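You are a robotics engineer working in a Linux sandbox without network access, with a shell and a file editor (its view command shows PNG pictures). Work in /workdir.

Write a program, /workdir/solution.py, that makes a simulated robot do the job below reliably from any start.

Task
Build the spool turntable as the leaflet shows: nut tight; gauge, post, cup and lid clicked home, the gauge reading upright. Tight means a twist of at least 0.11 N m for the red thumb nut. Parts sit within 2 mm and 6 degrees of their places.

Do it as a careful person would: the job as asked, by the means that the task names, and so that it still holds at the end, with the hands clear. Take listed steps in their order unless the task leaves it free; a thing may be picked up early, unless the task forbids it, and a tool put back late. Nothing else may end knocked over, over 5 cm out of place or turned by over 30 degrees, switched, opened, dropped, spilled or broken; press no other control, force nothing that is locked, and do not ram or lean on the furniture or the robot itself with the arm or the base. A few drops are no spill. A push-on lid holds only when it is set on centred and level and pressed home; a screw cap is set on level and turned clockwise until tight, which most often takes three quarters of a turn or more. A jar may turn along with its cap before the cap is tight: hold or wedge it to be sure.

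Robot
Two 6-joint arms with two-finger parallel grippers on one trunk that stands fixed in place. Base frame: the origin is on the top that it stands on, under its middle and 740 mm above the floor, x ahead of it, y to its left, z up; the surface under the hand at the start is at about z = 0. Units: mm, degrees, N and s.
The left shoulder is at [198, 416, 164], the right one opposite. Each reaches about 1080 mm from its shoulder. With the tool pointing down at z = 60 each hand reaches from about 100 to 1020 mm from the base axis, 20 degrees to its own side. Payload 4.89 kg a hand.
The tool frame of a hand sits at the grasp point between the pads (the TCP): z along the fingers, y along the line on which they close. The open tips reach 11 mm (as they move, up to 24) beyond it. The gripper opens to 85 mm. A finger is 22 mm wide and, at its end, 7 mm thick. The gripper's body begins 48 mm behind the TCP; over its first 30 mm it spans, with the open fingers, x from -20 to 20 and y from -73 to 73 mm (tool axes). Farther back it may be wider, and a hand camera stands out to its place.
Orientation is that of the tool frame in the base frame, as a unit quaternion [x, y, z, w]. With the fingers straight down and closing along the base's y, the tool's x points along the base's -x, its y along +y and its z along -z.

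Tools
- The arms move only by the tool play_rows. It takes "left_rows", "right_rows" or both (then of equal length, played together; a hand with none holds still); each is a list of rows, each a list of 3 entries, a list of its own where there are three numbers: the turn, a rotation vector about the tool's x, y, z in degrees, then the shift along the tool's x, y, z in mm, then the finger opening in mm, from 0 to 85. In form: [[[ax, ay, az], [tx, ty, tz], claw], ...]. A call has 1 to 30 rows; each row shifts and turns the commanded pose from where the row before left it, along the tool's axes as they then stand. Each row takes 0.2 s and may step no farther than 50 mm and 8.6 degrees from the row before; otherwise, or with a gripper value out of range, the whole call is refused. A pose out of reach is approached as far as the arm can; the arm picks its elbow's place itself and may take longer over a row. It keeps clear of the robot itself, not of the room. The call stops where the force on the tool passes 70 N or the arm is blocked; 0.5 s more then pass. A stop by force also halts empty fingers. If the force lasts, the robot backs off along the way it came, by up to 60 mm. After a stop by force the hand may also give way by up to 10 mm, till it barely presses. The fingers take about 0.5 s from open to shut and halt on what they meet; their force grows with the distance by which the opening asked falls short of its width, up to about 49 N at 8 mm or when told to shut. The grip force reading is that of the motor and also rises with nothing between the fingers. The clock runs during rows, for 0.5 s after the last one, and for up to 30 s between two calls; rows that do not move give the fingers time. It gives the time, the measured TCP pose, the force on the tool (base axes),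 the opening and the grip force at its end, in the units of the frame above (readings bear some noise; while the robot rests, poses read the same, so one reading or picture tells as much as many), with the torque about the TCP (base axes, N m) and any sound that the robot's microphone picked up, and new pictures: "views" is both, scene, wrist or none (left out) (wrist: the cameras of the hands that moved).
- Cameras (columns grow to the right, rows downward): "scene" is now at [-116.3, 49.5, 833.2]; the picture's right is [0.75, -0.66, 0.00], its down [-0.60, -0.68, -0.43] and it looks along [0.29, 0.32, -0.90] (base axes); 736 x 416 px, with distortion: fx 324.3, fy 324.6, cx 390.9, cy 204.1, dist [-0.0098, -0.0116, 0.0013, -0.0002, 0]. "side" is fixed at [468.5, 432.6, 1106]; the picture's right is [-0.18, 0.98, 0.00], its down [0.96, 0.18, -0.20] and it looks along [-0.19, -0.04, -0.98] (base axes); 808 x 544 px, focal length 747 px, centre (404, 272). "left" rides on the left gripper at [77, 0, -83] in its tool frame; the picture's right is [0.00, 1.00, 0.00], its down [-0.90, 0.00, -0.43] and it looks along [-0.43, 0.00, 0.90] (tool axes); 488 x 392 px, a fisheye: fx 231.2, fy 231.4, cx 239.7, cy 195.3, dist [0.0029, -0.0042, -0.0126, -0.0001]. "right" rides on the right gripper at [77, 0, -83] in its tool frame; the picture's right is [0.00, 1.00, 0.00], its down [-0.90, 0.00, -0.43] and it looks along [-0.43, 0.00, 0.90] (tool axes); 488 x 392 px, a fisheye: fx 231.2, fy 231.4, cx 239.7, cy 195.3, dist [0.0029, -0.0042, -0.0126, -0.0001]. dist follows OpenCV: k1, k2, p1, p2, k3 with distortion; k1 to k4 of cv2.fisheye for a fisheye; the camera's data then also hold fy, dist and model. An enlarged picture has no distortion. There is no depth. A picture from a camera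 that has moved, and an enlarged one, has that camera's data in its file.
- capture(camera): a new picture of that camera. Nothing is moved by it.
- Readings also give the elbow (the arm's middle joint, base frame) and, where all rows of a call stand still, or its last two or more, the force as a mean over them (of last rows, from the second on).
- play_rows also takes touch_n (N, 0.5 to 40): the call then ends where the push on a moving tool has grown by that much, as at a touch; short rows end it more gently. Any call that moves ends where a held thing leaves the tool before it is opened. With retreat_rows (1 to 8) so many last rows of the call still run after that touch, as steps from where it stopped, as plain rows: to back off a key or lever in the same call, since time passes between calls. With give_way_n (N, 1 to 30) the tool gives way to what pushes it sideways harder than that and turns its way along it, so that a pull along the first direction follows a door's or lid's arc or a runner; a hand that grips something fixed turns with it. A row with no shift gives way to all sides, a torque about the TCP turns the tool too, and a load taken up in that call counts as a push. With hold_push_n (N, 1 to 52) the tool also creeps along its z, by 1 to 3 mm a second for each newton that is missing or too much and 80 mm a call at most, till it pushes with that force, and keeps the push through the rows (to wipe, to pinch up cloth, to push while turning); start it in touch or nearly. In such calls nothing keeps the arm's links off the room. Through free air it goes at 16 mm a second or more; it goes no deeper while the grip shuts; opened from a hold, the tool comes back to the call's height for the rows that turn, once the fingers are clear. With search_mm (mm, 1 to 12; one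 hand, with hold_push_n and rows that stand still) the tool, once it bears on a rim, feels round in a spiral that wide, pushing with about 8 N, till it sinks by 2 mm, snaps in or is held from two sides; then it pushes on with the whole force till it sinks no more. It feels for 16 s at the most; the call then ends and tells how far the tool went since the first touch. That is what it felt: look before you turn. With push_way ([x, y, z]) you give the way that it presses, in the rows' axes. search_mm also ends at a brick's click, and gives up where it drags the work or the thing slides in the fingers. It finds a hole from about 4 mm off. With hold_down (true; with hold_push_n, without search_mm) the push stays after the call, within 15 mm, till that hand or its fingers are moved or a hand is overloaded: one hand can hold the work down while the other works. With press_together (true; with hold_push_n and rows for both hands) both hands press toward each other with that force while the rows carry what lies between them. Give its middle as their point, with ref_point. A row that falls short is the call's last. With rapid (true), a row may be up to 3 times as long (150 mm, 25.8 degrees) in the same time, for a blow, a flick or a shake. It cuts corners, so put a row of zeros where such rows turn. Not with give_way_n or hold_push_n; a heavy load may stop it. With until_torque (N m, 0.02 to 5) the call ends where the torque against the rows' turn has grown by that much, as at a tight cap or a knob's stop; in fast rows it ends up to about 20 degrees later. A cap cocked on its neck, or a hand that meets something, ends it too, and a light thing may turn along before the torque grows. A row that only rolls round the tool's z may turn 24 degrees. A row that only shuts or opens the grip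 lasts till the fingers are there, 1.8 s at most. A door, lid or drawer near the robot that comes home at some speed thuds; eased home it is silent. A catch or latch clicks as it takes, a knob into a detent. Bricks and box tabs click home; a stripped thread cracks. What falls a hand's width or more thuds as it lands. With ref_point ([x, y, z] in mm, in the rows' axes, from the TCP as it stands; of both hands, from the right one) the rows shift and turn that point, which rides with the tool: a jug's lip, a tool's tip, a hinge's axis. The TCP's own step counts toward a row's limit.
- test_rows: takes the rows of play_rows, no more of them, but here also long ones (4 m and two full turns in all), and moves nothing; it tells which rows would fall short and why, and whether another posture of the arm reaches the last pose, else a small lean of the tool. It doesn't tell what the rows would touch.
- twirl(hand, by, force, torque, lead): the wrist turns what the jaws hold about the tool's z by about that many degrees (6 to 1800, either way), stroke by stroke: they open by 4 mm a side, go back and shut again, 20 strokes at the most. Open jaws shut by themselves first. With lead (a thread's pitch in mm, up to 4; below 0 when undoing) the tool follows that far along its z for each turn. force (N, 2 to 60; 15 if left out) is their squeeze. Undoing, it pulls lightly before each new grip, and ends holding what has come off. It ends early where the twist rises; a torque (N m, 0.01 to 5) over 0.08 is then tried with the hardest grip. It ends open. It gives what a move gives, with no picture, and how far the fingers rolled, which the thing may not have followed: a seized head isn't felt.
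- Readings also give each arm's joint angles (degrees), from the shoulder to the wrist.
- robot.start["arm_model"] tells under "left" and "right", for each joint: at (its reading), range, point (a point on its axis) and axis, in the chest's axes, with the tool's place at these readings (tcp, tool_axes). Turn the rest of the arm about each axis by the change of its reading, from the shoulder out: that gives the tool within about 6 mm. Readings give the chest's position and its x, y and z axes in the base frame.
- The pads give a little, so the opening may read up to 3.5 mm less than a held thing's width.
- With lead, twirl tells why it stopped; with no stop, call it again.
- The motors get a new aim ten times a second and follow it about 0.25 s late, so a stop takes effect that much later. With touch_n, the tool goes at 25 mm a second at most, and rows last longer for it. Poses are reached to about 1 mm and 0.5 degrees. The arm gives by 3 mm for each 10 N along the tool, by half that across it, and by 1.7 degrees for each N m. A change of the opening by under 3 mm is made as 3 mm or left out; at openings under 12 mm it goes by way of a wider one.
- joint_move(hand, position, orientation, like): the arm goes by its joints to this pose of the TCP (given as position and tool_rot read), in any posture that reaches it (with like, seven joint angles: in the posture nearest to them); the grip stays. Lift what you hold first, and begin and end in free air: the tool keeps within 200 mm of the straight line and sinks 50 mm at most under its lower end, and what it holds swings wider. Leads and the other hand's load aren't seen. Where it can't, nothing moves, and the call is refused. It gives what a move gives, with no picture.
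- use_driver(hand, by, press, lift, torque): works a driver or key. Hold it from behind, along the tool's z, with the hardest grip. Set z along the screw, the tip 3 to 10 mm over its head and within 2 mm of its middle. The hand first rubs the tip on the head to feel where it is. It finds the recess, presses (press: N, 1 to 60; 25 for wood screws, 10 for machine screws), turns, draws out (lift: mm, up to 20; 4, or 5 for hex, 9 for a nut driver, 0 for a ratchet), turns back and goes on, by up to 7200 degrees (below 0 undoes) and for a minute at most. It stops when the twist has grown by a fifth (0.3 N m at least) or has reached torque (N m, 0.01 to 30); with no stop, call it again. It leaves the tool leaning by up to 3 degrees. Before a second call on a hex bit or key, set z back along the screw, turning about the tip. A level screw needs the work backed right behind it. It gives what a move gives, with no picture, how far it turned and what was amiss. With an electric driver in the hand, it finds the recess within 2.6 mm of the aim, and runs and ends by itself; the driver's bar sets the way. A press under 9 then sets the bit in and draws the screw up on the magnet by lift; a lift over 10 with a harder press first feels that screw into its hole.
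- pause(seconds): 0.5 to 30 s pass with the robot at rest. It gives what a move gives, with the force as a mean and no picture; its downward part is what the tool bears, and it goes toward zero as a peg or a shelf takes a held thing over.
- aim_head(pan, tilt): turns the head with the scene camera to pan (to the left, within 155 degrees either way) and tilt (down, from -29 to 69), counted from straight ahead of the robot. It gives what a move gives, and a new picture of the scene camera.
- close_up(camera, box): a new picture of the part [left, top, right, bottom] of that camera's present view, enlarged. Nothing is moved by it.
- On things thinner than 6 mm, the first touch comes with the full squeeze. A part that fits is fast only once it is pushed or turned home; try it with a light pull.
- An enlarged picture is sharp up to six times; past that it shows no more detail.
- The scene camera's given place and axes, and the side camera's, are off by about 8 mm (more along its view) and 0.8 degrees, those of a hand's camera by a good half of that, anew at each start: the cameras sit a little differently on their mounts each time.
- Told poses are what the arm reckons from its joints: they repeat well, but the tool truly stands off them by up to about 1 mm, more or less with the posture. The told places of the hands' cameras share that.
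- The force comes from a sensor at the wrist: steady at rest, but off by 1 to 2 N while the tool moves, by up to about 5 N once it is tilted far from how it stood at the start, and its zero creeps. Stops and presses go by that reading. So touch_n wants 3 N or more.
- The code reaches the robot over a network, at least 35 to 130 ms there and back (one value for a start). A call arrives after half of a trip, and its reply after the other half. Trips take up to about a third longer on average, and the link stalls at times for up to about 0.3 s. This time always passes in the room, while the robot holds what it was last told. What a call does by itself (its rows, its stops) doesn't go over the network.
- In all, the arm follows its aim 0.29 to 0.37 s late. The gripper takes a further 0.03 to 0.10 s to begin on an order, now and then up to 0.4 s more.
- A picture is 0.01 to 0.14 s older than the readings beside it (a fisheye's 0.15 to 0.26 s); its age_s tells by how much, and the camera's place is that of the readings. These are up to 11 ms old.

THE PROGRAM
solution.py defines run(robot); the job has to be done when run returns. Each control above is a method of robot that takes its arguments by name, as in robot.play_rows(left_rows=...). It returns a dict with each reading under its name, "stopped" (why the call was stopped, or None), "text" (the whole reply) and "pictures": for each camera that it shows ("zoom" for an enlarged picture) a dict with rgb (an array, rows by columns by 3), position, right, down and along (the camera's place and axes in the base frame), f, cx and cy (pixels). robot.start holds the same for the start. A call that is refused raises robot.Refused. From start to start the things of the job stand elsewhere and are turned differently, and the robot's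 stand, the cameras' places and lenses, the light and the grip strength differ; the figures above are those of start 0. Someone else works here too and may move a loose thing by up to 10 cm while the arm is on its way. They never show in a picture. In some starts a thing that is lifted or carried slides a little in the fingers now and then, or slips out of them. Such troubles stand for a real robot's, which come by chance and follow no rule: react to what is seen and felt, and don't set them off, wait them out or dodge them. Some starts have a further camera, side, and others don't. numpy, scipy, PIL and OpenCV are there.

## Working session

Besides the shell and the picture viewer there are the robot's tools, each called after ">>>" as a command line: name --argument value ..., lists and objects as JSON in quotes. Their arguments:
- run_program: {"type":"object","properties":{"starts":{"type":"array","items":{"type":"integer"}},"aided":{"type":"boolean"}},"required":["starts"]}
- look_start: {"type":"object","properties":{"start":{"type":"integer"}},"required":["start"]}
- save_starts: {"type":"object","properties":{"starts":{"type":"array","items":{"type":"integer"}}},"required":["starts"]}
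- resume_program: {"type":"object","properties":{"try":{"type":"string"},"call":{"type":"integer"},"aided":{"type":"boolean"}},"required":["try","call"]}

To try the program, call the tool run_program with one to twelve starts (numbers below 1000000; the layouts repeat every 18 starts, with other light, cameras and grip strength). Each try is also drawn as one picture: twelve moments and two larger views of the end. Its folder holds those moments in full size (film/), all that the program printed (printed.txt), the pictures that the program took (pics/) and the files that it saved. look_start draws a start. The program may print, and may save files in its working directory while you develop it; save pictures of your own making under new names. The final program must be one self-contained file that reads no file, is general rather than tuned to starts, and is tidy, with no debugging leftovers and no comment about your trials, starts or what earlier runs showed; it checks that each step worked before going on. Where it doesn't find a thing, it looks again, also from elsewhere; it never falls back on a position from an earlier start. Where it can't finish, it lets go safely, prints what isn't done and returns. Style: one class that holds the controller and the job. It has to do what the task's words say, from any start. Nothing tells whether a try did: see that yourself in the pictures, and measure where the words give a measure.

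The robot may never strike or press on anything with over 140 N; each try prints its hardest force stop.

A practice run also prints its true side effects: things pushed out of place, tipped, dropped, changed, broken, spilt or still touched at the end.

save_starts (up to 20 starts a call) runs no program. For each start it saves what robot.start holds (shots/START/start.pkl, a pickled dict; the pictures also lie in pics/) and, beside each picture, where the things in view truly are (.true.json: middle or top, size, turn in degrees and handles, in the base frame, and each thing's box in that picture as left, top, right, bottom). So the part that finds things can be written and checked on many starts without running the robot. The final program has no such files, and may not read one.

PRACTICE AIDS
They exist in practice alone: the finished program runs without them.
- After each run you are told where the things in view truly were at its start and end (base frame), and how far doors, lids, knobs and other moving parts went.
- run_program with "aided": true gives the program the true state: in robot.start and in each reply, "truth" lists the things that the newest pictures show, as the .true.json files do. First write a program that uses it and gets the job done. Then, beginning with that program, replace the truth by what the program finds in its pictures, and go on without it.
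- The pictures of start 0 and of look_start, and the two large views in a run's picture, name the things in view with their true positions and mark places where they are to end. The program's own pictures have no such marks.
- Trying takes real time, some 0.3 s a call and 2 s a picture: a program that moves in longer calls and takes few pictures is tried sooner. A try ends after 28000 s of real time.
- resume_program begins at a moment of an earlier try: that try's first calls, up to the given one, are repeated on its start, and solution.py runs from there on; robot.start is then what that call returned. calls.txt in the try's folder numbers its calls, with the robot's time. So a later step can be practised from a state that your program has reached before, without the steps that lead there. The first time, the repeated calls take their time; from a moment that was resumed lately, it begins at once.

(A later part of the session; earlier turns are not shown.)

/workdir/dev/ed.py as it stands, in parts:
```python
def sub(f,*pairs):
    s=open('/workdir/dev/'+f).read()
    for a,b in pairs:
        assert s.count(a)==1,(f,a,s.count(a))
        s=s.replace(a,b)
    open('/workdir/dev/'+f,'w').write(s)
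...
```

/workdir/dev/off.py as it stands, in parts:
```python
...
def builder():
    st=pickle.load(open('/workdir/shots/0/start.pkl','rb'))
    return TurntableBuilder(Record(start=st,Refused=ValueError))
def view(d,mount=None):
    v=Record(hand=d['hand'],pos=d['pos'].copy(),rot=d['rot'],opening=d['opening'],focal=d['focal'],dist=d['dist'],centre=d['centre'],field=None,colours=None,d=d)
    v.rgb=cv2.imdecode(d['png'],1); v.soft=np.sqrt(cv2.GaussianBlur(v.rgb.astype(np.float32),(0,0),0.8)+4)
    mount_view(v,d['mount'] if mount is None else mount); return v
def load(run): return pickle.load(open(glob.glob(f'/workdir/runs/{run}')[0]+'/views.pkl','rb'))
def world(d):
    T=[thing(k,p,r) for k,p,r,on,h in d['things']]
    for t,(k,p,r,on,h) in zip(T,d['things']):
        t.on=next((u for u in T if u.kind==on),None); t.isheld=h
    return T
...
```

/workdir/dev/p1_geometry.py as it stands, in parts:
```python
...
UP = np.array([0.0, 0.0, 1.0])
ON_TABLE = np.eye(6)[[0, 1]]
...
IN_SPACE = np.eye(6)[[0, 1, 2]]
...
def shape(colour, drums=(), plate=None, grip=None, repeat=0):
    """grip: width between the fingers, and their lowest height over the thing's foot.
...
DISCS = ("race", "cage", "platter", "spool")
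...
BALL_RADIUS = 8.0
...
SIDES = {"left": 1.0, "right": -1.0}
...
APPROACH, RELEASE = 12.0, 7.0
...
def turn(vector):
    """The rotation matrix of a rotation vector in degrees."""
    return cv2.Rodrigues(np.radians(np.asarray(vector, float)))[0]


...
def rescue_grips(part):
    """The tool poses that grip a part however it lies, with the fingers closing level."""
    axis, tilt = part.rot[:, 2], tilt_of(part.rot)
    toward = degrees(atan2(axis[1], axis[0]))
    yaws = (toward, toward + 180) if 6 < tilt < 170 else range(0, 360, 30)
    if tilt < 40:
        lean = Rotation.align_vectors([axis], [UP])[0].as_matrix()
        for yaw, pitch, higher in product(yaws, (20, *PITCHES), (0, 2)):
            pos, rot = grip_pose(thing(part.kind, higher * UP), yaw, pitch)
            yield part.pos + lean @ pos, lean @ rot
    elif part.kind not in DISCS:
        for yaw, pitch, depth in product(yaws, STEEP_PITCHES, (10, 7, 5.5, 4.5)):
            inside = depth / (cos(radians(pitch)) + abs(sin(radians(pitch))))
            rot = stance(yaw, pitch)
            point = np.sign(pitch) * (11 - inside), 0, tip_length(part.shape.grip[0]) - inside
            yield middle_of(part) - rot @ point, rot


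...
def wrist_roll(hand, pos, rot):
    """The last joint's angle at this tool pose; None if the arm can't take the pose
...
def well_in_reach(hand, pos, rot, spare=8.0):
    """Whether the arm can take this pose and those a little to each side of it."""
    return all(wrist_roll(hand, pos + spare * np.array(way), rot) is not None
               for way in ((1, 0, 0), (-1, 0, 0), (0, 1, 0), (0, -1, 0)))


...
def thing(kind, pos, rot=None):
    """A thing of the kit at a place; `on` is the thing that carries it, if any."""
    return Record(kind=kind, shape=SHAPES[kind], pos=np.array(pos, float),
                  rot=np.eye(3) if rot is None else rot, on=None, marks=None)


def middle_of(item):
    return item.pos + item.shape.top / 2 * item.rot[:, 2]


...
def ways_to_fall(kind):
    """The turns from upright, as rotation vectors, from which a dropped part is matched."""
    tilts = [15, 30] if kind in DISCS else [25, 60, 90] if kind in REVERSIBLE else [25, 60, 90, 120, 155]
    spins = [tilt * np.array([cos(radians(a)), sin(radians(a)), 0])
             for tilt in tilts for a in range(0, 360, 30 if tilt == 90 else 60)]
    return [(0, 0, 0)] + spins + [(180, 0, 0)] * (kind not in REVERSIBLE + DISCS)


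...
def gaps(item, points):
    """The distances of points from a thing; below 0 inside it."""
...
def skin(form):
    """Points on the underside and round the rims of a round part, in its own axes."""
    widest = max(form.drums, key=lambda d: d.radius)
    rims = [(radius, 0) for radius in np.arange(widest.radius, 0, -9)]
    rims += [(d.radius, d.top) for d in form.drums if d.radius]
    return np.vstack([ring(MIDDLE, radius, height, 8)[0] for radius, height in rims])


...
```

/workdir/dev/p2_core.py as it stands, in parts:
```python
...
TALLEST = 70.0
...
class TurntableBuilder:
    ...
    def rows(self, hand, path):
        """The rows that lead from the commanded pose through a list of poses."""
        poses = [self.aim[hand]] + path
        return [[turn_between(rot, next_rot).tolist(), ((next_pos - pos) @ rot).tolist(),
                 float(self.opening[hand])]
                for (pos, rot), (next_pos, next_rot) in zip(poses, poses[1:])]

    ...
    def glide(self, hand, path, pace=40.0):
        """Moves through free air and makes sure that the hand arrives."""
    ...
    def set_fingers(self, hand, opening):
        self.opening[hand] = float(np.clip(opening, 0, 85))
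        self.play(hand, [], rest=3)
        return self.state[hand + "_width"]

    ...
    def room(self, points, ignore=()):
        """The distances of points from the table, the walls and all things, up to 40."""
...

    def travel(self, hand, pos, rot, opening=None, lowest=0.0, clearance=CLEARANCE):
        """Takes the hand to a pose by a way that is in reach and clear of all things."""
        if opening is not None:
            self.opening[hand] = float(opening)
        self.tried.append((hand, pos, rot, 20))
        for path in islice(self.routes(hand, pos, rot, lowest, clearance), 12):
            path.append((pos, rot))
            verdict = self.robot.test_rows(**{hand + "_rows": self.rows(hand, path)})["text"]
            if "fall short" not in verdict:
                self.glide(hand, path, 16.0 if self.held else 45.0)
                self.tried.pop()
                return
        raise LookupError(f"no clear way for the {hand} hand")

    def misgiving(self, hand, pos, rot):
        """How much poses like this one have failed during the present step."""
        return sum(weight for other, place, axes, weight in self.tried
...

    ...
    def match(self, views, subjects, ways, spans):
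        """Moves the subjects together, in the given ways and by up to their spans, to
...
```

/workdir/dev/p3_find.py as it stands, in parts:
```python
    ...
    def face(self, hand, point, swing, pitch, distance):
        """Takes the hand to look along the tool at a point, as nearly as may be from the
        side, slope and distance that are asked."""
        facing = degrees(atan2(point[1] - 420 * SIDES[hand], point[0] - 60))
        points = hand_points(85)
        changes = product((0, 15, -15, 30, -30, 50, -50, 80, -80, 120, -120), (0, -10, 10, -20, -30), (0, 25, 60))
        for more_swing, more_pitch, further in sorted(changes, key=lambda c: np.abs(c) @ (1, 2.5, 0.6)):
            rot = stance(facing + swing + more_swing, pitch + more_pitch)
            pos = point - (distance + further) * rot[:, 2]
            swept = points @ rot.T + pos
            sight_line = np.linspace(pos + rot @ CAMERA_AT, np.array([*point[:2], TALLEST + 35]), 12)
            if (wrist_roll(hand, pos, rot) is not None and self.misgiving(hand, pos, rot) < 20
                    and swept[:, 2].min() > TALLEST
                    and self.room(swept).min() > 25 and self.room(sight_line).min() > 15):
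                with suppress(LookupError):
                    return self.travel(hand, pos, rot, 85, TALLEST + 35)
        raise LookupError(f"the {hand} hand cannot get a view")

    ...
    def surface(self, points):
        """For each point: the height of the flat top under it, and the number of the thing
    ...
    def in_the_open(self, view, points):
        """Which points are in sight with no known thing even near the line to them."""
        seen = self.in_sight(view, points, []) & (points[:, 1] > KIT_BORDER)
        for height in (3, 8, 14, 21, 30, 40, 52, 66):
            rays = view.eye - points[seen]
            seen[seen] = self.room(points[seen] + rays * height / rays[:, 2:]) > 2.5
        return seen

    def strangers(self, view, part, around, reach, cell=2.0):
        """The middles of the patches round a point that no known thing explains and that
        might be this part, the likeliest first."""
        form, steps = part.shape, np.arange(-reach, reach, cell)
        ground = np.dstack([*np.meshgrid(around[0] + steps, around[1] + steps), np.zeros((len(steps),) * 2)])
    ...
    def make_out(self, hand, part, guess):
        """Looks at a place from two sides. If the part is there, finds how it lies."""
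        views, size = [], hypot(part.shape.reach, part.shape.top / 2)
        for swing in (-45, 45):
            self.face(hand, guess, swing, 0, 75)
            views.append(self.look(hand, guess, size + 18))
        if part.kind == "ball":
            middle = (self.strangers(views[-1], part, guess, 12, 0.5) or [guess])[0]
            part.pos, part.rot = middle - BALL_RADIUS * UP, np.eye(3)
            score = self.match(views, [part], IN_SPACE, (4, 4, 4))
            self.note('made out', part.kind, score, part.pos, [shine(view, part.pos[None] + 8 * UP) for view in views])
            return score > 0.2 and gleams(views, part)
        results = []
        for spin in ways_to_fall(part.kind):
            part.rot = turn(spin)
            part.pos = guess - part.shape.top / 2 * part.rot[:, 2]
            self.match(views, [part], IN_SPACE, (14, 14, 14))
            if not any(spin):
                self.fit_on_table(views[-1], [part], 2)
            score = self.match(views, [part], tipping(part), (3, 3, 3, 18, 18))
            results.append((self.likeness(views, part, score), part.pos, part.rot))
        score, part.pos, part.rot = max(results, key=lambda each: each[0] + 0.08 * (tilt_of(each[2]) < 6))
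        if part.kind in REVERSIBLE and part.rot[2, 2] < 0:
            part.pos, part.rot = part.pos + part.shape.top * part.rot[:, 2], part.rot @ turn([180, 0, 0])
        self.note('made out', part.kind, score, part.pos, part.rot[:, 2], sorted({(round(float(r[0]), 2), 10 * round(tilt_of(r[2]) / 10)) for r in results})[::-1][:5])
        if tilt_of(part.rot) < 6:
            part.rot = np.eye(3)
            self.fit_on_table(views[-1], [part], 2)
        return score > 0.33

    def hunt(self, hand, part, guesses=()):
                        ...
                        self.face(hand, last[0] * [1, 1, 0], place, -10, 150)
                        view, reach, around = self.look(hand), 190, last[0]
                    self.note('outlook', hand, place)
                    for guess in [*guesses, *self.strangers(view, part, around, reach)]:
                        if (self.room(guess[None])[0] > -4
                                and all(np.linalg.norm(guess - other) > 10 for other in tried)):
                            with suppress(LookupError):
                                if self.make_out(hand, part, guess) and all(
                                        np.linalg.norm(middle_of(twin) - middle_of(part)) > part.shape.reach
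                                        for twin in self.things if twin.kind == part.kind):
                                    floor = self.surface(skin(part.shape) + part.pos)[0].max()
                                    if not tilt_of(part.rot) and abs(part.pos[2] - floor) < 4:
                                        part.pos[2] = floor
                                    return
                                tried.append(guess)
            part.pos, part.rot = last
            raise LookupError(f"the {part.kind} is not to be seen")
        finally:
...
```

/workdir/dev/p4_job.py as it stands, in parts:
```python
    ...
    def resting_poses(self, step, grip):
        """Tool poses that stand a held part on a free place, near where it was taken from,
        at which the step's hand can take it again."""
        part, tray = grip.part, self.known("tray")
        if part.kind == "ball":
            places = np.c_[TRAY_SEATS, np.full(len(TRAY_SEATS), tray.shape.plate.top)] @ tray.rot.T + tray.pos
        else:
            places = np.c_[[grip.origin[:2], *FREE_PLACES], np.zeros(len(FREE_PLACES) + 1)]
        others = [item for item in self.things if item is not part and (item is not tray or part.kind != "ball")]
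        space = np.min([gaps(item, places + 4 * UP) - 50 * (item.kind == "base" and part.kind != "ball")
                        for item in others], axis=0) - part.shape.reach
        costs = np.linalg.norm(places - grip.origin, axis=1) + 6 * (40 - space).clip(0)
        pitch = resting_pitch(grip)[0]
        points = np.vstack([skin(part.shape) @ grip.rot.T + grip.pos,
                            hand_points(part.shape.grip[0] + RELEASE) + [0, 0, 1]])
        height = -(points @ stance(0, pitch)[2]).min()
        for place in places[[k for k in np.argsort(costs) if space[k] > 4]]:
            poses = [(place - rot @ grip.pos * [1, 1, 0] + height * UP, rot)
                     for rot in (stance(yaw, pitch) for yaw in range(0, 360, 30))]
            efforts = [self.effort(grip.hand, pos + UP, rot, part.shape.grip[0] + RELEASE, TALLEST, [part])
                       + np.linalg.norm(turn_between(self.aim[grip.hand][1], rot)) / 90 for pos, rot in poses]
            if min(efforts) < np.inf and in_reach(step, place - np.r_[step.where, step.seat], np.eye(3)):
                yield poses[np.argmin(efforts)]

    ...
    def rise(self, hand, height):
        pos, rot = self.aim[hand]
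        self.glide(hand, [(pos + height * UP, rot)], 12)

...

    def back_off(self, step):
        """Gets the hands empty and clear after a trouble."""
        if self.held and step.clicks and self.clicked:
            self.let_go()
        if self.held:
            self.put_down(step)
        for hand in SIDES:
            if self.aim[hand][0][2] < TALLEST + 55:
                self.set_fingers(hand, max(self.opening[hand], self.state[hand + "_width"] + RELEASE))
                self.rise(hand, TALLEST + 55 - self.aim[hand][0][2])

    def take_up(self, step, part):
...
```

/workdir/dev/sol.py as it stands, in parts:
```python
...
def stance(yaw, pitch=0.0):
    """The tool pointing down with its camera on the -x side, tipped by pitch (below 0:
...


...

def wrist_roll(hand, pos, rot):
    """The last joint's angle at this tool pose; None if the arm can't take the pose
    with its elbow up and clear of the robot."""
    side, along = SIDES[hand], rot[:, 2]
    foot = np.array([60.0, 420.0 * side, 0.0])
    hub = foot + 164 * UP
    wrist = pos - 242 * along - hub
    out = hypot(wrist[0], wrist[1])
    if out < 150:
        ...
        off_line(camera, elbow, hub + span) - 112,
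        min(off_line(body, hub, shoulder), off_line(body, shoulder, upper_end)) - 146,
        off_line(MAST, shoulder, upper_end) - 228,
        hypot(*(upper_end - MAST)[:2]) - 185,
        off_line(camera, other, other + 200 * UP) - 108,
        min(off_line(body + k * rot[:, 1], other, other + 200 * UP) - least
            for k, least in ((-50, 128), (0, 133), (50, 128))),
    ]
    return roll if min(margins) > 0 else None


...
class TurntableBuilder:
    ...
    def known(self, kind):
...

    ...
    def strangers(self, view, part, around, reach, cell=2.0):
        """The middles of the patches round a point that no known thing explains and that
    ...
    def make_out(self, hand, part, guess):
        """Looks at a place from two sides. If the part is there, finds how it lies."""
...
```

View /tmp/b.png

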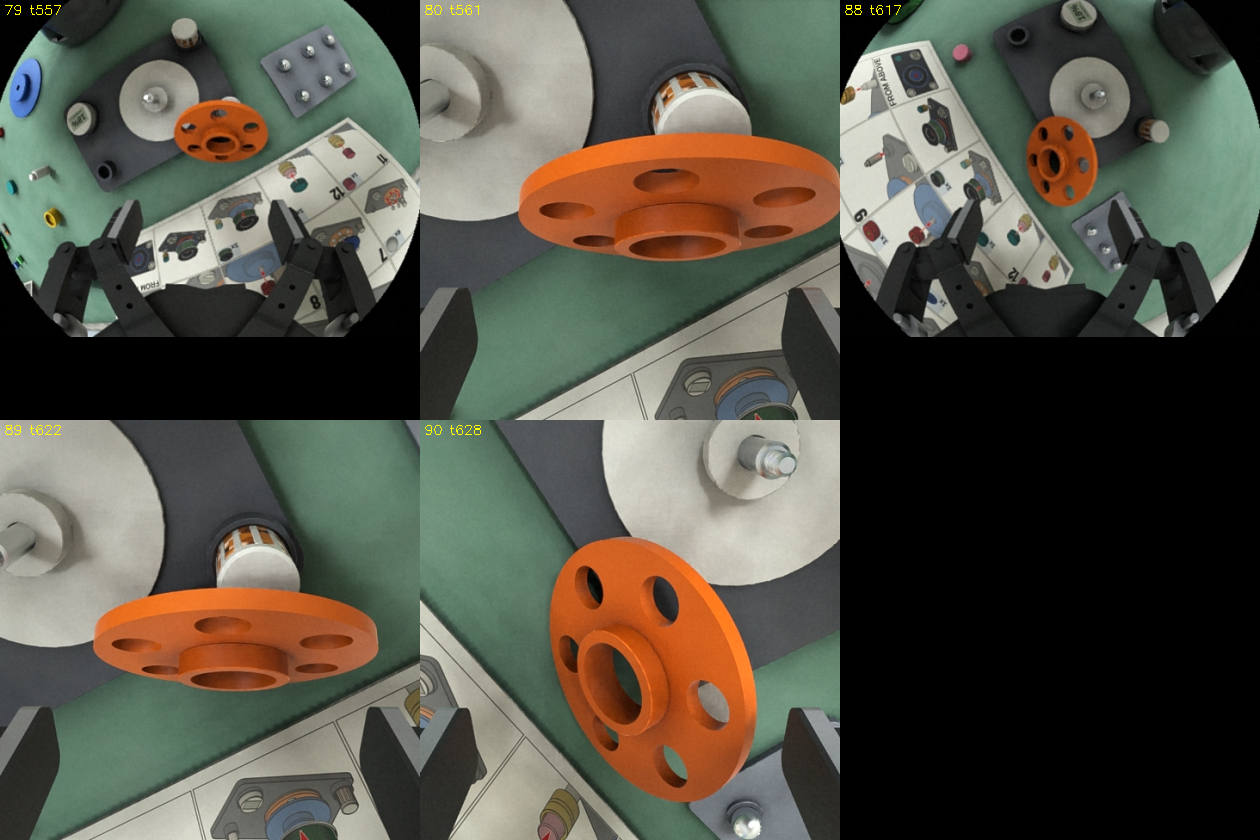

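```bash
cd /workdir/dev; cat ed.py; sed -n 1,60p off.py; python3 - <<'E'
from off import *
D=load('036_start13*'); d=D[-1]; print(d['pos'], d['t'])
import sol
src=open('sol.py').read().replace("return roll if min(margins) > 0 else None","print(np.round(margins), degrees(acos(bend))); return roll")
ns={}; exec(src,ns)
from scipy.spatial.transform import Rotation
import re
for l in open('/workdir/runs/036_start13/calls.txt'):
    if l.startswith(('129','130','131')): print(l[:300])
E
```

```text
def sub(f,*pairs):
    s=open('/workdir/dev/'+f).read()
    for a,b in pairs:
        assert s.count(a)==1,(f,a,s.count(a))
        s=s.replace(a,b)
    open('/workdir/dev/'+f,'w').write(s)
def between(f,a,b,new):
    s=open('/workdir/dev/'+f).read(); i=s.index(a); j=s.index(b,i) if b else len(s)
    open('/workdir/dev/'+f,'w').write(s[:i]+new+s[j:])
import sys,pickle,time,glob,re; sys.path.insert(0,'/workdir/dev')
from sol import *
import sol
from mont import mont
np.set_printoptions(precision=2,suppress=True,linewidth=220)
def builder():
    st=pickle.load(open('/workdir/shots/0/start.pkl','rb'))
    return TurntableBuilder(Record(start=st,Refused=ValueError))
def view(d,mount=None):
    v=Record(hand=d['hand'],pos=d['pos'].copy(),rot=d['rot'],opening=d['opening'],focal=d['focal'],dist=d['dist'],centre=d['centre'],field=None,colours=None,d=d)
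    v.rgb=cv2.imdecode(d['png'],1); v.soft=np.sqrt(cv2.GaussianBlur(v.rgb.astype(np.float32),(0,0),0.8)+4)
    mount_view(v,d['mount'] if mount is None else mount); return v
def load(run): return pickle.load(open(glob.glob(f'/workdir/runs/{run}')[0]+'/views.pkl','rb'))
def world(d):
    T=[thing(k,p,r) for k,p,r,on,h in d['things']]
    for t,(k,p,r,on,h) in zip(T,d['things']):
        t.on=next((u for u in T if u.kind==on),None); t.isheld=h
    return T
def draw(b,v,subjects,scale=1,col=(255,0,255),im=None,gain=True):
    if im is None:
        im=v.rgb.astype('f4'); im=np.clip(im*(230/np.percentile(im,99.5) if gain else 1),0,255).astype('u1')
        im=cv2.resize(im,None,fx=scale,fy=scale,interpolation=cv2.INTER_CUBIC)
    for s in subjects:
        P,px,n,_=b.outline(v,[s],ON_TABLE)
        for u in (px+.5)*scale-.5: cv2.circle(im,(int(round(u[0])),int(round(u[1]))),0 if scale<1.5 else 1,col,-1)
    return im
def truth(run,when='start'):
    pass
def snap(run,step):
    c,blob=pickle.load(open(glob.glob(f'/workdir/runs/{run}')[0]+'/snaps.pkl','rb'))[step]
    b=builder(); vars(b).update(pickle.loads(blob)); b.tried=[]
    for t in b.things: t.shape=SHAPES[t.kind]; t.marks=None
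    return b
[225.7  516.8  147.02] 270.1
129 274.0 s play_rows

130 275.6 s play_rows

131 277.1 s play_rows
```

```bash
cd /workdir/dev; python3 - <<'E'
from off import *
src=open('sol.py').read().replace("return roll if min(margins) > 0 else None","print(np.round(margins), round(degrees(acos(bend)),1), round(roll)); return roll")
ns={}; exec(src,ns)
point=np.array([202.22,515.83,13.]); facing=degrees(atan2(point[1]-420,point[0]-60))
for sw in (0,15,-15,30):
  for p in (0,-10,-20):
    rot=stance(facing-45+sw,p); pos=point-75*rot[:,2]; print(sw,p,pos,end=' '); r=ns['wrist_roll']('left',pos,rot); 
    if r is None: print()
E
```

```text
0 0 [202.22 515.83  88.  ] [ 72. 195.  24.   2.  89. -38. 113. 142. 845. 769.] 157.0 -96
0 -10 [215.   513.34  86.86] [ 95. 195.  38.  24.  56.  14.  77.  35. 842. 768.] 155.1 -73
0 -20 [227.4  510.92  83.48] [111. 194.  56.  45.  36.  50. 129.  64. 840. 768.] 151.0 -57
15 0 [202.22 515.83  88.  ] [ 87. 195.   7. -18.  79. -38. 113. 142. 825. 770.] 157.0 -81
15 -10 [215.21 516.73  86.86] [108. 199.  28.  11.  53.  17.  98.  54. 829. 777.] 154.1 -60
15 -20 [227.81 517.61  83.48] [122. 199.  53.  39.  40.  55. 151.  92. 835. 784.] 149.2 -46
-15 0 [202.22 515.83  88.  ] [ 57. 195.  44.  21. 101. -38. 113. 142. 864. 771.] 157.0 -111
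-15 -10 [213.92 510.12  86.86] [ 81. 191.  49.  37.  63.   8.  53.  18. 854. 762.] 156.3 -87
-15 -20 [225.27 504.57  83.48] [ 98. 188.  60.  50.  35.  41. 101.  32. 844. 755.] 153.4 -70
30 0 [202.22 515.83  88.  ] [102. 195.  -6. -37.  73. -38. 113. 142. 805. 775.] 157.0 -66
30 -10 [214.54 520.06  86.86] [121. 202.  22.  -1.  56.  18. 116.  73. 817. 789.] 153.3 -47
30 -20 [226.48 524.17  83.48] [132. 203.  51.  31.  49.  56. 171. 117. 830. 803.] 147.9 -36
```

```bash
cd /workdir/dev; rm -rf ../dev_bak3; cp -r . ../dev_bak3; python3 - <<'E'
from ed import *
sub('p1_geometry.py',
("    if tilt < 40:\n        lean", "    if tilt < (65 if part.kind in DISCS else 40):\n        lean"),
("tilts = [15, 30] if kind in DISCS", "tilts = [15, 32, 50] if kind in DISCS"),
("for tilt in tilts for a in range(0, 360, 30 if tilt == 90 else 60)]", "for tilt in tilts for a in range(0, 360, 30 if tilt in (50, 90) else 60)]"),
)
sub('p2_core.py',
("""            verdict = self.robot.test_rows(**{hand + "_rows": self.rows(hand, path)})["text"]
            if "fall short" not in verdict:
""", """            if self.can_follow(hand, path):
"""),
("""    def travel(self,""", """    def can_follow(self, hand, path):
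        return "fall short" not in self.robot.test_rows(**{hand + "_rows": self.rows(hand, path)})["text"]

    def travel(self,"""),
)
sub('p3_find.py',
("""            if (wrist_roll(hand, pos, rot) is not None and self.misgiving(hand, pos, rot) < 20""",
 """            if (well_in_reach(hand, pos, rot) and self.misgiving(hand, pos, rot) < 20"""),
("""            seen[seen] = self.room(points[seen] + rays * height / rays[:, 2:]) > 2.5
        return seen
""", """            seen[seen] = self.room(points[seen] + rays * height / rays[:, 2:]) > 2.5
        for ball in (item for item in self.things if item.kind == "ball"):
            rays = points[seen] - view.eye
            aside = np.cross(rays, middle_of(ball) - view.eye)
            seen[seen] = np.linalg.norm(aside, axis=1) > (BALL_RADIUS + 3) * np.linalg.norm(rays, axis=1)
        return seen
"""),
("""            score = self.match(views, [part], IN_SPACE, (4, 4, 4))
""", """            self.match(views, [part], IN_SPACE, (4, 4, 4))
            part.pos[2] = self.surface(part.pos[None])[0][0]
            score = self.match(views, [part], ON_TABLE, (2, 2))
"""),
("""        results = []
        for spin in ways_to_fall(part.kind):
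            part.rot = turn(spin)
            part.pos = guess - part.shape.top / 2 * part.rot[:, 2]
""", """        results, floor = [], self.surface(guess[None])[0][0]
        for spin in ways_to_fall(part.kind):
            part.rot = turn(spin)
            part.pos = guess - part.shape.top / 2 * part.rot[:, 2]
            if any(spin):
                part.pos[2] = max(part.pos[2], floor - (skin(part.shape) @ part.rot[2]).min())
"""),
("""                                        np.linalg.norm(middle_of(twin) - middle_of(part)) > part.shape.reach
""", """                                        hypot(*(middle_of(twin) - middle_of(part))[:2]) > part.shape.reach
"""),
)
sub('p4_job.py',
("""        space = np.min([gaps(item, places + 4 * UP) - 50 * (item.kind == "base" and part.kind != "ball")
                        for item in others], axis=0) - part.shape.reach
""", """        berths = {} if part.kind == "ball" else {"base": 50, "column": 90}
        space = np.min([gaps(item, places + 4 * UP) - berths.get(item.kind, 0)
                        for item in others], axis=0) - part.shape.reach
"""),
("""            if self.aim[hand][0][2] < TALLEST + 55:
                self.set_fingers(hand, max(self.opening[hand], self.state[hand + "_width"] + RELEASE))
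                self.rise(hand, TALLEST + 55 - self.aim[hand][0][2])
""", """            if self.aim[hand][0][2] < TALLEST + 54:
                self.set_fingers(hand, max(self.opening[hand], self.state[hand + "_width"] + RELEASE))
                self.withdraw(hand)
"""),
("""    def back_off(self, step):""", """    def withdraw(self, hand):
        \"\"\"Takes the hand up over all things: straight, or outward if the arm can fold no further.\"\"\"
        pos, rot = self.aim[hand]
        outward = np.array([pos[0] - 60, pos[1] - 420 * SIDES[hand], 0])
        paths = [[(np.array([*pos[:2], TALLEST + 55]) + share * outward, rot)] for share in (0, 0.1, 0.25, 0.5)]
        self.glide(hand, next((path for path in paths if self.can_follow(hand, path)), paths[0]), 12)

    def back_off(self, step):"""),
)
E
./build.sh t_rec.py t_run.py t_drop.py; cat str_t.py | head -40
```

```text
from off import *
b=builder(); b.note=lambda *w: OUT.append(w[1:])
D=load('034_start112')
for i,kind in ((99,'ball'),(120,'ball'),(143,'ball'),(98,'ball'),(99,'pod'),(120,'pod'),(143,'pod'),(143,'post'),(143,'gauge'),(143,'nut'),(143,'lid')):
    b.things=[t for t in world(D[99]) if not (t.kind=='ball' and t.on is None)]; b.walls=np.array([b.known('leaflet').pos[0]+130,1020]); OUT=[]
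    if kind in('post','nut','lid'): print('   true',b.known(kind).pos); b.things=[t for t in b.things if t.kind!=kind]
    t0=time.time(); b.strangers(view(D[i]),thing(kind,(0,0,0)),np.array([300,500,0]) if i!=143 else np.array([380,450,0]),190 if i!=143 else 280)
    print(i,kind,round(time.time()-t0,1),[(tuple(p.round().astype(int).tolist()),round(s,2)) for p,s in OUT])
```

```bash
cd /workdir/dev; cat > mo_t.py <<'E'
# usage: mo_t.py RUN kind t : strangers in the outlook at time t, then make_out with the next two views
from off import *
run,kind,T=sys.argv[1],sys.argv[2],eval(sys.argv[3])
D=load(run)
for t in T:
    i=min((k for k,d in enumerate(D) if d['dist'] is not None),key=lambda k:abs(D[k]['t']-t))
    b=builder(); OUT=[]; b.note=lambda *w: OUT.append(w); b.things=world(D[i]); b.walls=np.array([b.known('leaflet').pos[0]+130,1020])
    part=thing(kind,(0,0,0)); v=view(D[i]); around=v.pos+150*v.rot[:,2]
    G=b.strangers(v,part,around,190); print(t,[(tuple(w[1].round().astype(int).tolist()),round(w[2],2)) for w in OUT]); 
    for j in range(i+1,i+1+2*int(sys.argv[4]) if len(sys.argv)>4 else i+3,2):
        if D[j]['dist'] is not None: break
        OUT.clear(); V=iter([view(D[j]),view(D[j+1])]); b.face=lambda *a:None; b.look=lambda *a:next(V)
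        t0=time.time(); r=b.make_out('left',part,D[j]['at']); print('  ',D[j]['at'],r,[w[2:] for w in OUT if w[0]=='made out'],round(time.time()-t0,1))
E
python3 mo_t.py 036_start16 ball "[690,746,852,933,1059]" 4 | cut -c1-260; python3 mo_t.py 036_start7 cage "[557,617,644,691]" 2 | cut -c1-260
```

```text
690 [((257, 486, 20), 2.46), ((283, 452, 29), 0.68), ((407, 484, 8), 0.49), ((231, 412, 29), 0.43), ((251, 464, 23), 0.42), ((257, 440, 38), 0.42), ((271, 424, 34), 0.38), ((227, 436, 23), 0.35), ((411, 580, 8), 0.33), ((411, 604, 8), 0.31)]
   [275.64 461.66  29.  ] False [(0.2402084693312645, array([285.3 , 448.48,  15.  ]), [array([1.18]), array([1.43])])] 0.2
   [255.5 484.3  20. ] True [(0.40035369992256165, array([259.57, 485.46,  12.  ]), [array([4.59]), array([5.71])])] 0.2
746 [((257, 483, 20), 3.14), ((281, 447, 23), 0.94), ((253, 469, 29), 0.49), ((251, 453, 29), 0.44), ((231, 441, 23), 0.43), ((409, 519, 8), 0.21)]
   [260.12 485.42  20.  ] True [(0.3994199186563492, array([259.48, 485.43,  12.  ]), [array([4.76]), array([5.69])])] 0.2
852 [((287, 442, 23), 2.84), ((237, 406, 23), 0.91), ((273, 424, 34), 0.88), ((263, 442, 38), 0.85), ((409, 448, 8), 0.71), ((257, 466, 23), 0.63), ((231, 446, 29), 0.59), ((413, 518, 8), 0.31), ((255, 412, 34), 0.3), ((409, 598, 8), 0.3)]
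   [289.59 444.87  23.  ] True [(0.5932879149913788, array([288.18, 445.68,  15.  ]), [array([5.12]), array([2.7])])] 0.2
933 [((275, 581, 8), 1.52), ((249, 469, 29), 0.63), ((265, 369, 20), 0.57), ((259, 459, 23), 0.31), ((411, 515, 8), 0.31), ((411, 589, 8), 0.3), ((405, 613, 8), 0.25), ((265, 433, 34), 0.23)]
   [264.77 555.2    8.  ] False [(0.006401719059795141, array([263.71, 552.59,   0.  ]), [array([1.04]), array([1.04])])] 0.2
   [279.6  448.27  29.  ] True [(0.6018612384796143, array([287.38, 445.97,  15.  ]), [array([2.93]), array([3.74])])] 0.2
   [287.6  416.27  29.  ] True [(0.4163524806499481, array([291.73, 411.96,  15.  ]), [array([6.37]), array([3.83])])] 0.2
   [275.6  580.27   8.  ] True [(0.45779623091220856, array([276.57, 582.22,   0.  ]), [array([3.35]), array([3.72])])] 0.2
1059 [((193, 586, 8), 1.21), ((297, 416, 29), 0.94), ((225, 408, 23), 0.52), ((249, 468, 29), 0.46), ((227, 442, 23), 0.44), ((261, 438, 38), 0.42), ((409, 518, 8), 0.35), ((269, 394, 29), 0.35), ((271, 418, 34), 0.33), ((239, 404, 29), 0.29)]
   [225.53 436.88  23.  ] False [(0.5408776700496674, array([225.67, 437.92,  15.  ]), [array([1.18]), array([1.33])])] 0.2
   [287.77 417.66  29.  ] True [(0.662817656993866, array([291.14, 409.84,  15.  ]), [array([3.21]), array([4.43])])] 0.2
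   [277.77 447.66  29.  ] True [(0.3100832849740982, array([285.58, 445.17,  15.  ]), [array([6.65]), array([7.1])])] 0.2
557 [((358, 496, 7), 0.62), ((391, 537, 7), 0.31), ((333, 449, 22), 0.3)]
   [360.49 470.46   7.25] True [(np.float64(0.5554977123709575), array([356.02, 491.69,  35.5 ]), array([ 0.6 , -0.41,  0.69]), [(0.56, 50), (0.55, 50), (0.18, 50), (0.14, 20), (0.12, 10)])] 7.0
   [357.65 496.23   7.25] True [(np.float64(0.6017456058877632), array([355.94, 491.79,  35.57]), array([ 0.6 , -0.41,  0.69]), [(0.6, 50), (0.59, 50), (0.14, 30), (0.14, 20), (0.13, 40)])] 6.8
617 [((354, 483, 19), 0.52), ((383, 528, 7), 0.42)]
   [354.12 483.04  19.25] True [(np.float64(0.5621491572137357), array([355.83, 491.59,  35.64]), array([ 0.6 , -0.41,  0.69]), [(0.56, 50), (0.55, 50), (0.14, 10), (0.13, 20), (0.12, 40)])] 6.7
644 [((359, 494, 7), 0.65), ((399, 527, 7), 0.3), ((333, 448, 22), 0.29)]
   [360.15 488.62   7.25] True [(np.float64(0.5791188483760257), array([355.92, 491.69,  35.58]), array([ 0.6 , -0.41,  0.69]), [(0.58, 50), (0.57, 50), (0.56, 50), (0.14, 40), (0.12, 30)])] 6.7
   [399.58 526.98   7.25] False [(np.float64(0.025778079722758748), array([390.53, 515.81,  12.02]), array([ 0.02, -0.03,  1.  ]), [(0.04, 20), (0.03, 0), (0.02, 70), (0.02, 60), (0.01, 60)])] 6.7
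691 [((359, 498, 7), 0.56), ((392, 539, 7), 0.34), ((333, 451, 22), 0.31)]
   [359.23 500.31   7.25] True [(np.float64(0.6011118502696993), array([355.84, 491.65,  35.94]), array([ 0.6 , -0.41,  0.69]), [(0.6, 50), (0.59, 50), (0.26, 50), (0.13, 70), (0.13, 20)])] 6.3
   [392.25 541.09   7.25] False [(np.float64(0.04025048017501831), array([367.56, 540.77,  31.58]), array([ 0.19, -0.42,  0.89]), [(0.04, 30), (0.03, 40), (0.02, 40), (0.02, 30), (0.01, 40)])] 6.4
```

>>> run_program --starts '[7,13,16,109,113,114]' --aided true

```text
start 7: the program ran to its end; ended at 2378 s after 1142 calls; force stops 0; side effects: none; picture: runs/037_start7/film.png
truly, at the start (base frame, mm): turntable base middle [283.0, 423.0, 31.0], turned -92.0 degrees; race disc middle [81.0, 553.0, 7.0], turned -96.0 degrees; ball cage middle [131.0, 770.0, 7.0], turned -64.0 degrees; spool platter middle [98.0, 248.0, 10.0], turned -115.0 degrees; sample spool middle [433.0, 120.0, 22.0], turned -123.0 degrees; steel ball middle [312.0, 699.0, 13.0], turned -85.0 degrees; steel ball middle [316.0, 653.0, 13.0], turned -85.0 degrees; steel ball middle [320.0, 607.0, 13.0], turned -85.0 degrees; steel ball middle [358.0, 703.0, 13.0], turned -85.0 degrees; steel ball middle [362.0, 657.0, 13.0], turned -85.0 degrees; steel ball middle [366.0, 611.0, 13.0], turned -85.0 degrees; felt plug middle [391.0, 313.0, 9.0], turned -92.0 degrees; desiccant pod middle [243.0, 779.0, 20.0], turned -76.0 degrees; desiccant pod middle [426.0, 739.0, 20.0], turned -74.0 degrees; red thumb nut middle [108.0, 125.0, 7.0], turned -59.0 degrees; wiper post middle [257.0, 223.0, 24.0], turned -86.0 degrees
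truly, at the end (base frame, mm): turntable base middle [282.0, 423.0, 31.0], turned -92.0 degrees; race disc middle [283.0, 448.0, 19.0], turned -157.0 degrees; ball cage middle [283.0, 448.0, 22.0], turned 148.0 degrees; spool platter middle [283.0, 448.0, 40.0], turned 117.0 degrees; sample spool middle [283.0, 448.0, 58.0], turned -150.0 degrees; steel ball middle [252.0, 468.0, 23.0], turned -173.0 degrees; steel ball middle [316.0, 465.0, 23.0], turned -17.0 degrees; steel ball middle [281.0, 411.0, 23.0], turned -65.0 degrees; steel ball middle [252.0, 431.0, 23.0], turned -125.0 degrees; steel ball middle [285.0, 484.0, 23.0], turned -68.0 degrees; steel ball middle [314.0, 429.0, 23.0], turned 165.0 degrees; felt plug middle [321.0, 342.0, 72.0], turned 2.0 degrees; desiccant pod middle [336.0, 513.0, 32.0], turned -123.0 degrees; desiccant pod middle [236.0, 516.0, 32.0], turned -121.0 degrees; red thumb nut middle [283.0, 448.0, 58.0], turned -176.0 degrees; wiper post middle [321.0, 342.0, 36.0], turned -89.0 degrees
troubles: ['873s the ball is not where it was', '921s the ball is not where it was'] cpu 308
dropped at steps [3, 4, 5, 6, 7, 11, 14, 15, 16, 17]

start 13: the program ran to its end; ended at 2069 s after 1021 calls; force stops 0; side effects: none; picture: runs/037_start13/film.png
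truly, at the start (base frame, mm): turntable base middle [366.0, 432.0, 31.0], turned -96.0 degrees; race disc middle [245.0, 628.0, 7.0], turned -90.0 degrees; ball cage middle [221.0, 777.0, 7.0], turned -110.0 degrees; spool platter middle [175.0, 286.0, 10.0], turned -99.0 degrees; sample spool middle [531.0, 105.0, 22.0], turned -103.0 degrees; steel ball middle [375.0, 706.0, 13.0], turned -82.0 degrees; steel ball middle [381.0, 660.0, 13.0], turned -82.0 degrees; steel ball middle [388.0, 614.0, 13.0], turned -82.0 degrees; steel ball middle [421.0, 712.0, 13.0], turned -82.0 degrees; steel ball middle [427.0, 666.0, 13.0], turned -82.0 degrees; steel ball middle [433.0, 621.0, 13.0], turned -82.0 degrees; felt plug middle [393.0, 282.0, 9.0], turned -122.0 degrees; desiccant pod middle [372.0, 777.0, 20.0], turned -108.0 degrees; desiccant pod middle [546.0, 712.0, 20.0], turned -70.0 degrees; red thumb nut middle [375.0, 191.0, 7.0], turned -101.0 degrees; wiper post middle [405.0, 230.0, 24.0], turned -75.0 degrees
truly, at the end (base frame, mm): turntable base middle [323.0, 408.0, 31.0], turned -94.0 degrees; race disc middle [325.0, 433.0, 19.0], turned -118.0 degrees; ball cage middle [325.0, 434.0, 22.0], turned -154.0 degrees; spool platter middle [325.0, 433.0, 40.0], turned 153.0 degrees; sample spool middle [325.0, 433.0, 58.0], turned -138.0 degrees; steel ball middle [292.0, 418.0, 23.0], turned -131.0 degrees; steel ball middle [357.0, 450.0, 23.0], turned -124.0 degrees; steel ball middle [322.0, 398.0, 23.0], turned -51.0 degrees; steel ball middle [365.0, 671.0, 13.0], turned -86.0 degrees; steel ball middle [327.0, 470.0, 23.0], turned 145.0 degrees; steel ball middle [354.0, 413.0, 23.0], turned -154.0 degrees; felt plug middle [359.0,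 325.0, 72.0], turned -169.0 degrees; desiccant pod middle [380.0, 495.0, 32.0], turned -128.0 degrees; desiccant pod middle [281.0, 503.0, 32.0], turned -100.0 degrees; red thumb nut middle [325.0, 433.0, 58.0], turned 7.0 degrees; wiper post middle [359.0, 325.0, 36.0], turned -64.0 degrees
troubles: ['1031s no way to grip the ball'] cpu 244
dropped at steps [0, 3, 6, 9, 10, 11, 12, 14, 16]

start 16: the program ran to its end; ended at 2274 s after 1119 calls; force stops 0; side effects: none; picture: runs/037_start16/film.png
truly, at the start (base frame, mm): turntable base middle [243.0, 418.0, 31.0], turned -82.0 degrees; race disc middle [66.0, 595.0, 7.0], turned -121.0 degrees; ball cage middle [88.0, 755.0, 7.0], turned -80.0 degrees; spool platter middle [183.0, 224.0, 10.0], turned -94.0 degrees; sample spool middle [419.0, 111.0, 22.0], turned -90.0 degrees; steel ball middle [289.0, 691.0, 13.0], turned -74.0 degrees; steel ball middle [302.0, 647.0, 13.0], turned -74.0 degrees; steel ball middle [315.0, 603.0, 13.0], turned -74.0 degrees; steel ball middle [334.0, 704.0, 13.0], turned -74.0 degrees; steel ball middle [346.0, 660.0, 13.0], turned -74.0 degrees; steel ball middle [359.0, 616.0, 13.0], turned -74.0 degrees; felt plug middle [302.0, 189.0, 9.0], turned -57.0 degrees; desiccant pod middle [288.0, 798.0, 20.0], turned -110.0 degrees; desiccant pod middle [467.0, 688.0, 20.0], turned -115.0 degrees; red thumb nut middle [3.0, 174.0, 7.0], turned -71.0 degrees; wiper post middle [316.0, 259.0, 24.0], turned -60.0 degrees
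truly, at the end (base frame, mm): turntable base middle [263.0, 402.0, 31.0], turned -84.0 degrees; race disc middle [261.0, 428.0, 19.0], turned -176.0 degrees; ball cage middle [260.0, 428.0, 22.0], turned -146.0 degrees; spool platter middle [261.0, 427.0, 40.0], turned 149.0 degrees; sample spool middle [260.0, 426.0, 58.0], turned -146.0 degrees; steel ball middle [227.0, 444.0, 23.0], turned 134.0 degrees; steel ball middle [291.0, 448.0, 23.0], turned -99.0 degrees; steel ball middle [264.0, 393.0, 23.0], turned -38.0 degrees; steel ball middle [231.0, 408.0, 23.0], turned -99.0 degrees; steel ball middle [257.0, 464.0, 23.0], turned -67.0 degrees; steel ball middle [293.0, 412.0, 23.0], turned -12.0 degrees; felt plug middle [314.0, 327.0, 72.0], turned -51.0 degrees; desiccant pod middle [303.0, 499.0, 32.0], turned -136.0 degrees; desiccant pod middle [204.0, 488.0, 32.0], turned -108.0 degrees; red thumb nut middle [261.0, 427.0, 58.0], turned 20.0 degrees; wiper post middle [314.0, 328.0, 36.0], turned -53.0 degrees
troubles: ['212s the pod slipped out of the fingers', '334s the pod is not where it was', '1364s the platter slipped out of the fingers'] cpu 285
dropped at steps [2, 5, 6, 9, 11, 12, 17]

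start 109: the program ran to its end; ended at 2104 s after 1068 calls; force stops 0; side effects: none; picture: runs/037_start109/film.png
truly, at the start (base frame, mm): turntable base middle [258.0, 436.0, 31.0], turned -102.0 degrees; race disc middle [188.0, 628.0, 7.0], turned -89.0 degrees; ball cage middle [173.0, 758.0, 7.0], turned -72.0 degrees; spool platter middle [143.0, 231.0, 10.0], turned -92.0 degrees; sample spool middle [463.0, 147.0, 22.0], turned -107.0 degrees; steel ball middle [282.0, 711.0, 13.0], turned -92.0 degrees; steel ball middle [280.0, 666.0, 13.0], turned -92.0 degrees; steel ball middle [278.0, 620.0, 13.0], turned -92.0 degrees; steel ball middle [328.0, 710.0, 13.0], turned -92.0 degrees; steel ball middle [326.0, 664.0, 13.0], turned -92.0 degrees; steel ball middle [324.0, 618.0, 13.0], turned -92.0 degrees; felt plug middle [357.0, 237.0, 9.0], turned -76.0 degrees; desiccant pod middle [281.0, 774.0, 20.0], turned -85.0 degrees; desiccant pod middle [454.0, 779.0, 20.0], turned -120.0 degrees; red thumb nut middle [73.0, 134.0, 7.0], turned -69.0 degrees; wiper post middle [305.0, 271.0, 24.0], turned -79.0 degrees
truly, at the end (base frame, mm): turntable base middle [269.0, 414.0, 31.0], turned -102.0 degrees; race disc middle [275.0, 438.0, 19.0], turned 162.0 degrees; ball cage middle [275.0, 438.0, 22.0], turned -162.0 degrees; spool platter middle [275.0, 439.0, 40.0], turned -178.0 degrees; sample spool middle [275.0, 438.0, 58.0], turned -148.0 degrees; steel ball middle [248.0, 463.0, 23.0], turned 136.0 degrees; steel ball middle [302.0, 414.0, 23.0], turned -31.0 degrees; steel ball middle [268.0, 403.0, 23.0], turned -116.0 degrees; steel ball middle [242.0, 427.0, 23.0], turned -134.0 degrees; steel ball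 middle [283.0, 474.0, 23.0], turned -69.0 degrees; steel ball middle [34.0, 853.0, 8.0], turned 153.0 degrees; felt plug middle [294.0, 327.0, 72.0], turned -71.0 degrees; desiccant pod middle [239.0, 514.0, 32.0], turned 167.0 degrees; desiccant pod middle [338.0, 493.0, 32.0], turned -9.0 degrees; red thumb nut middle [275.0, 438.0, 58.0], turned -110.0 degrees; wiper post middle [294.0, 327.0, 36.0], turned -61.0 degrees
troubles: ['315s the pod has slid in the fingers', '799s the race is not where it was', '1256s no way to grip the ball', '1404s no way to grip the ball'] cpu 285
dropped at steps [0, 2, 3, 4, 6, 8, 9, 15]

start 113: the program ran to its end; ended at 1774 s after 890 calls; force stops 0; side effects: none; picture: runs/037_start113/film.png
truly, at the start (base frame, mm): turntable base middle [306.0, 430.0, 31.0], turned -98.0 degrees; race disc middle [188.0, 629.0, 7.0], turned -107.0 degrees; ball cage middle [281.0, 787.0, 7.0], turned -83.0 degrees; spool platter middle [289.0, 229.0, 10.0], turned -98.0 degrees; sample spool middle [490.0, 94.0, 22.0], turned -71.0 degrees; steel ball middle [410.0, 698.0, 13.0], turned -99.0 degrees; steel ball middle [402.0, 653.0, 13.0], turned -99.0 degrees; steel ball middle [395.0, 607.0, 13.0], turned -99.0 degrees; steel ball middle [455.0, 691.0, 13.0], turned -99.0 degrees; steel ball middle [448.0, 645.0, 13.0], turned -99.0 degrees; steel ball middle [441.0, 600.0, 13.0], turned -99.0 degrees; felt plug middle [470.0, 208.0, 9.0], turned -112.0 degrees; desiccant pod middle [333.0, 692.0, 20.0], turned -68.0 degrees; desiccant pod middle [526.0, 749.0, 20.0], turned -126.0 degrees; red thumb nut middle [128.0, 221.0, 7.0], turned -100.0 degrees; wiper post middle [478.0, 303.0, 24.0], turned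 -52.0 degrees
truly, at the end (base frame, mm): turntable base middle [374.0, 397.0, 31.0], turned -95.0 degrees; race disc middle [377.0, 422.0, 19.0], turned 152.0 degrees; ball cage middle [377.0, 423.0, 22.0], turned -155.0 degrees; spool platter middle [376.0, 422.0, 40.0], turned 167.0 degrees; sample spool middle [377.0, 422.0, 58.0], turned -145.0 degrees; steel ball middle [348.0, 443.0, 23.0], turned 171.0 degrees; steel ball middle [410.0, 438.0, 23.0], turned -45.0 degrees; steel ball middle [374.0, 387.0, 23.0], turned -69.0 degrees; steel ball middle [344.0, 407.0, 23.0], turned -113.0 degrees; steel ball middle [381.0, 459.0, 23.0], turned 126.0 degrees; steel ball middle [407.0, 401.0, 23.0], turned -9.0 degrees; felt plug middle [409.0, 314.0, 72.0], turned -39.0 degrees; desiccant pod middle [333.0, 492.0, 32.0], turned -56.0 degrees; desiccant pod middle [432.0, 483.0, 32.0], turned -146.0 degrees; red thumb nut middle [377.0, 422.0, 58.0], turned 155.0 degrees; wiper post middle [409.0, 314.0, 36.0], turned -47.0 degrees
troubles: ['1485s no way to grip the felt'] cpu 198
dropped at steps [0, 3, 7, 15, 17]

start 114: the program ran to its end; ended at 1966 s after 955 calls; force stops 0; side effects: none; picture: runs/037_start114/film.png
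truly, at the start (base frame, mm): turntable base middle [311.0, 441.0, 31.0], turned -80.0 degrees; race disc middle [294.0, 643.0, 7.0], turned -90.0 degrees; ball cage middle [202.0, 775.0, 7.0], turned -89.0 degrees; spool platter middle [229.0, 238.0, 10.0], turned -103.0 degrees; sample spool middle [499.0, 82.0, 22.0], turned -100.0 degrees; steel ball middle [393.0, 714.0, 13.0], turned -89.0 degrees; steel ball middle [394.0, 668.0, 13.0], turned -89.0 degrees; steel ball middle [395.0, 622.0, 13.0], turned -89.0 degrees; steel ball middle [439.0, 715.0, 13.0], turned -89.0 degrees; steel ball middle [440.0, 669.0, 13.0], turned -89.0 degrees; steel ball middle [441.0, 623.0, 13.0], turned -89.0 degrees; felt plug middle [446.0, 232.0, 9.0], turned -60.0 degrees; desiccant pod middle [332.0, 809.0, 20.0], turned -94.0 degrees; desiccant pod middle [456.0, 825.0, 20.0], turned -95.0 degrees; red thumb nut middle [329.0, 258.0, 7.0], turned -93.0 degrees; wiper post middle [370.0, 263.0, 24.0], turned -76.0 degrees
truly, at the end (base frame, mm): turntable base middle [305.0, 417.0, 31.0], turned -78.0 degrees; race disc middle [299.0, 442.0, 19.0], turned -124.0 degrees; ball cage middle [299.0, 442.0, 22.0], turned -138.0 degrees; spool platter middle [299.0, 441.0, 40.0], turned 165.0 degrees; sample spool middle [300.0, 441.0, 58.0], turned -2.0 degrees; steel ball middle [265.0, 452.0, 23.0], turned -162.0 degrees; steel ball middle [327.0, 467.0, 23.0], turned -100.0 degrees; steel ball middle [307.0, 406.0, 23.0], turned -2.0 degrees; steel ball middle [272.0, 417.0, 23.0], turned -117.0 degrees; steel ball middle [291.0, 477.0, 23.0], turned 150.0 degrees; steel ball middle [333.0, 430.0, 23.0], turned 31.0 degrees; felt plug middle [362.0, 348.0, 72.0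], turned -47.0 degrees; desiccant pod middle [237.0, 496.0, 32.0], turned -130.0 degrees; desiccant pod middle [335.0, 516.0, 32.0], turned -96.0 degrees; red thumb nut middle [299.0, 442.0, 58.0], turned -132.0 degrees; wiper post middle [362.0, 348.0, 36.0], turned -57.0 degrees
troubles: [] cpu 244
dropped at steps [2, 5, 12, 13, 16, 17]
```

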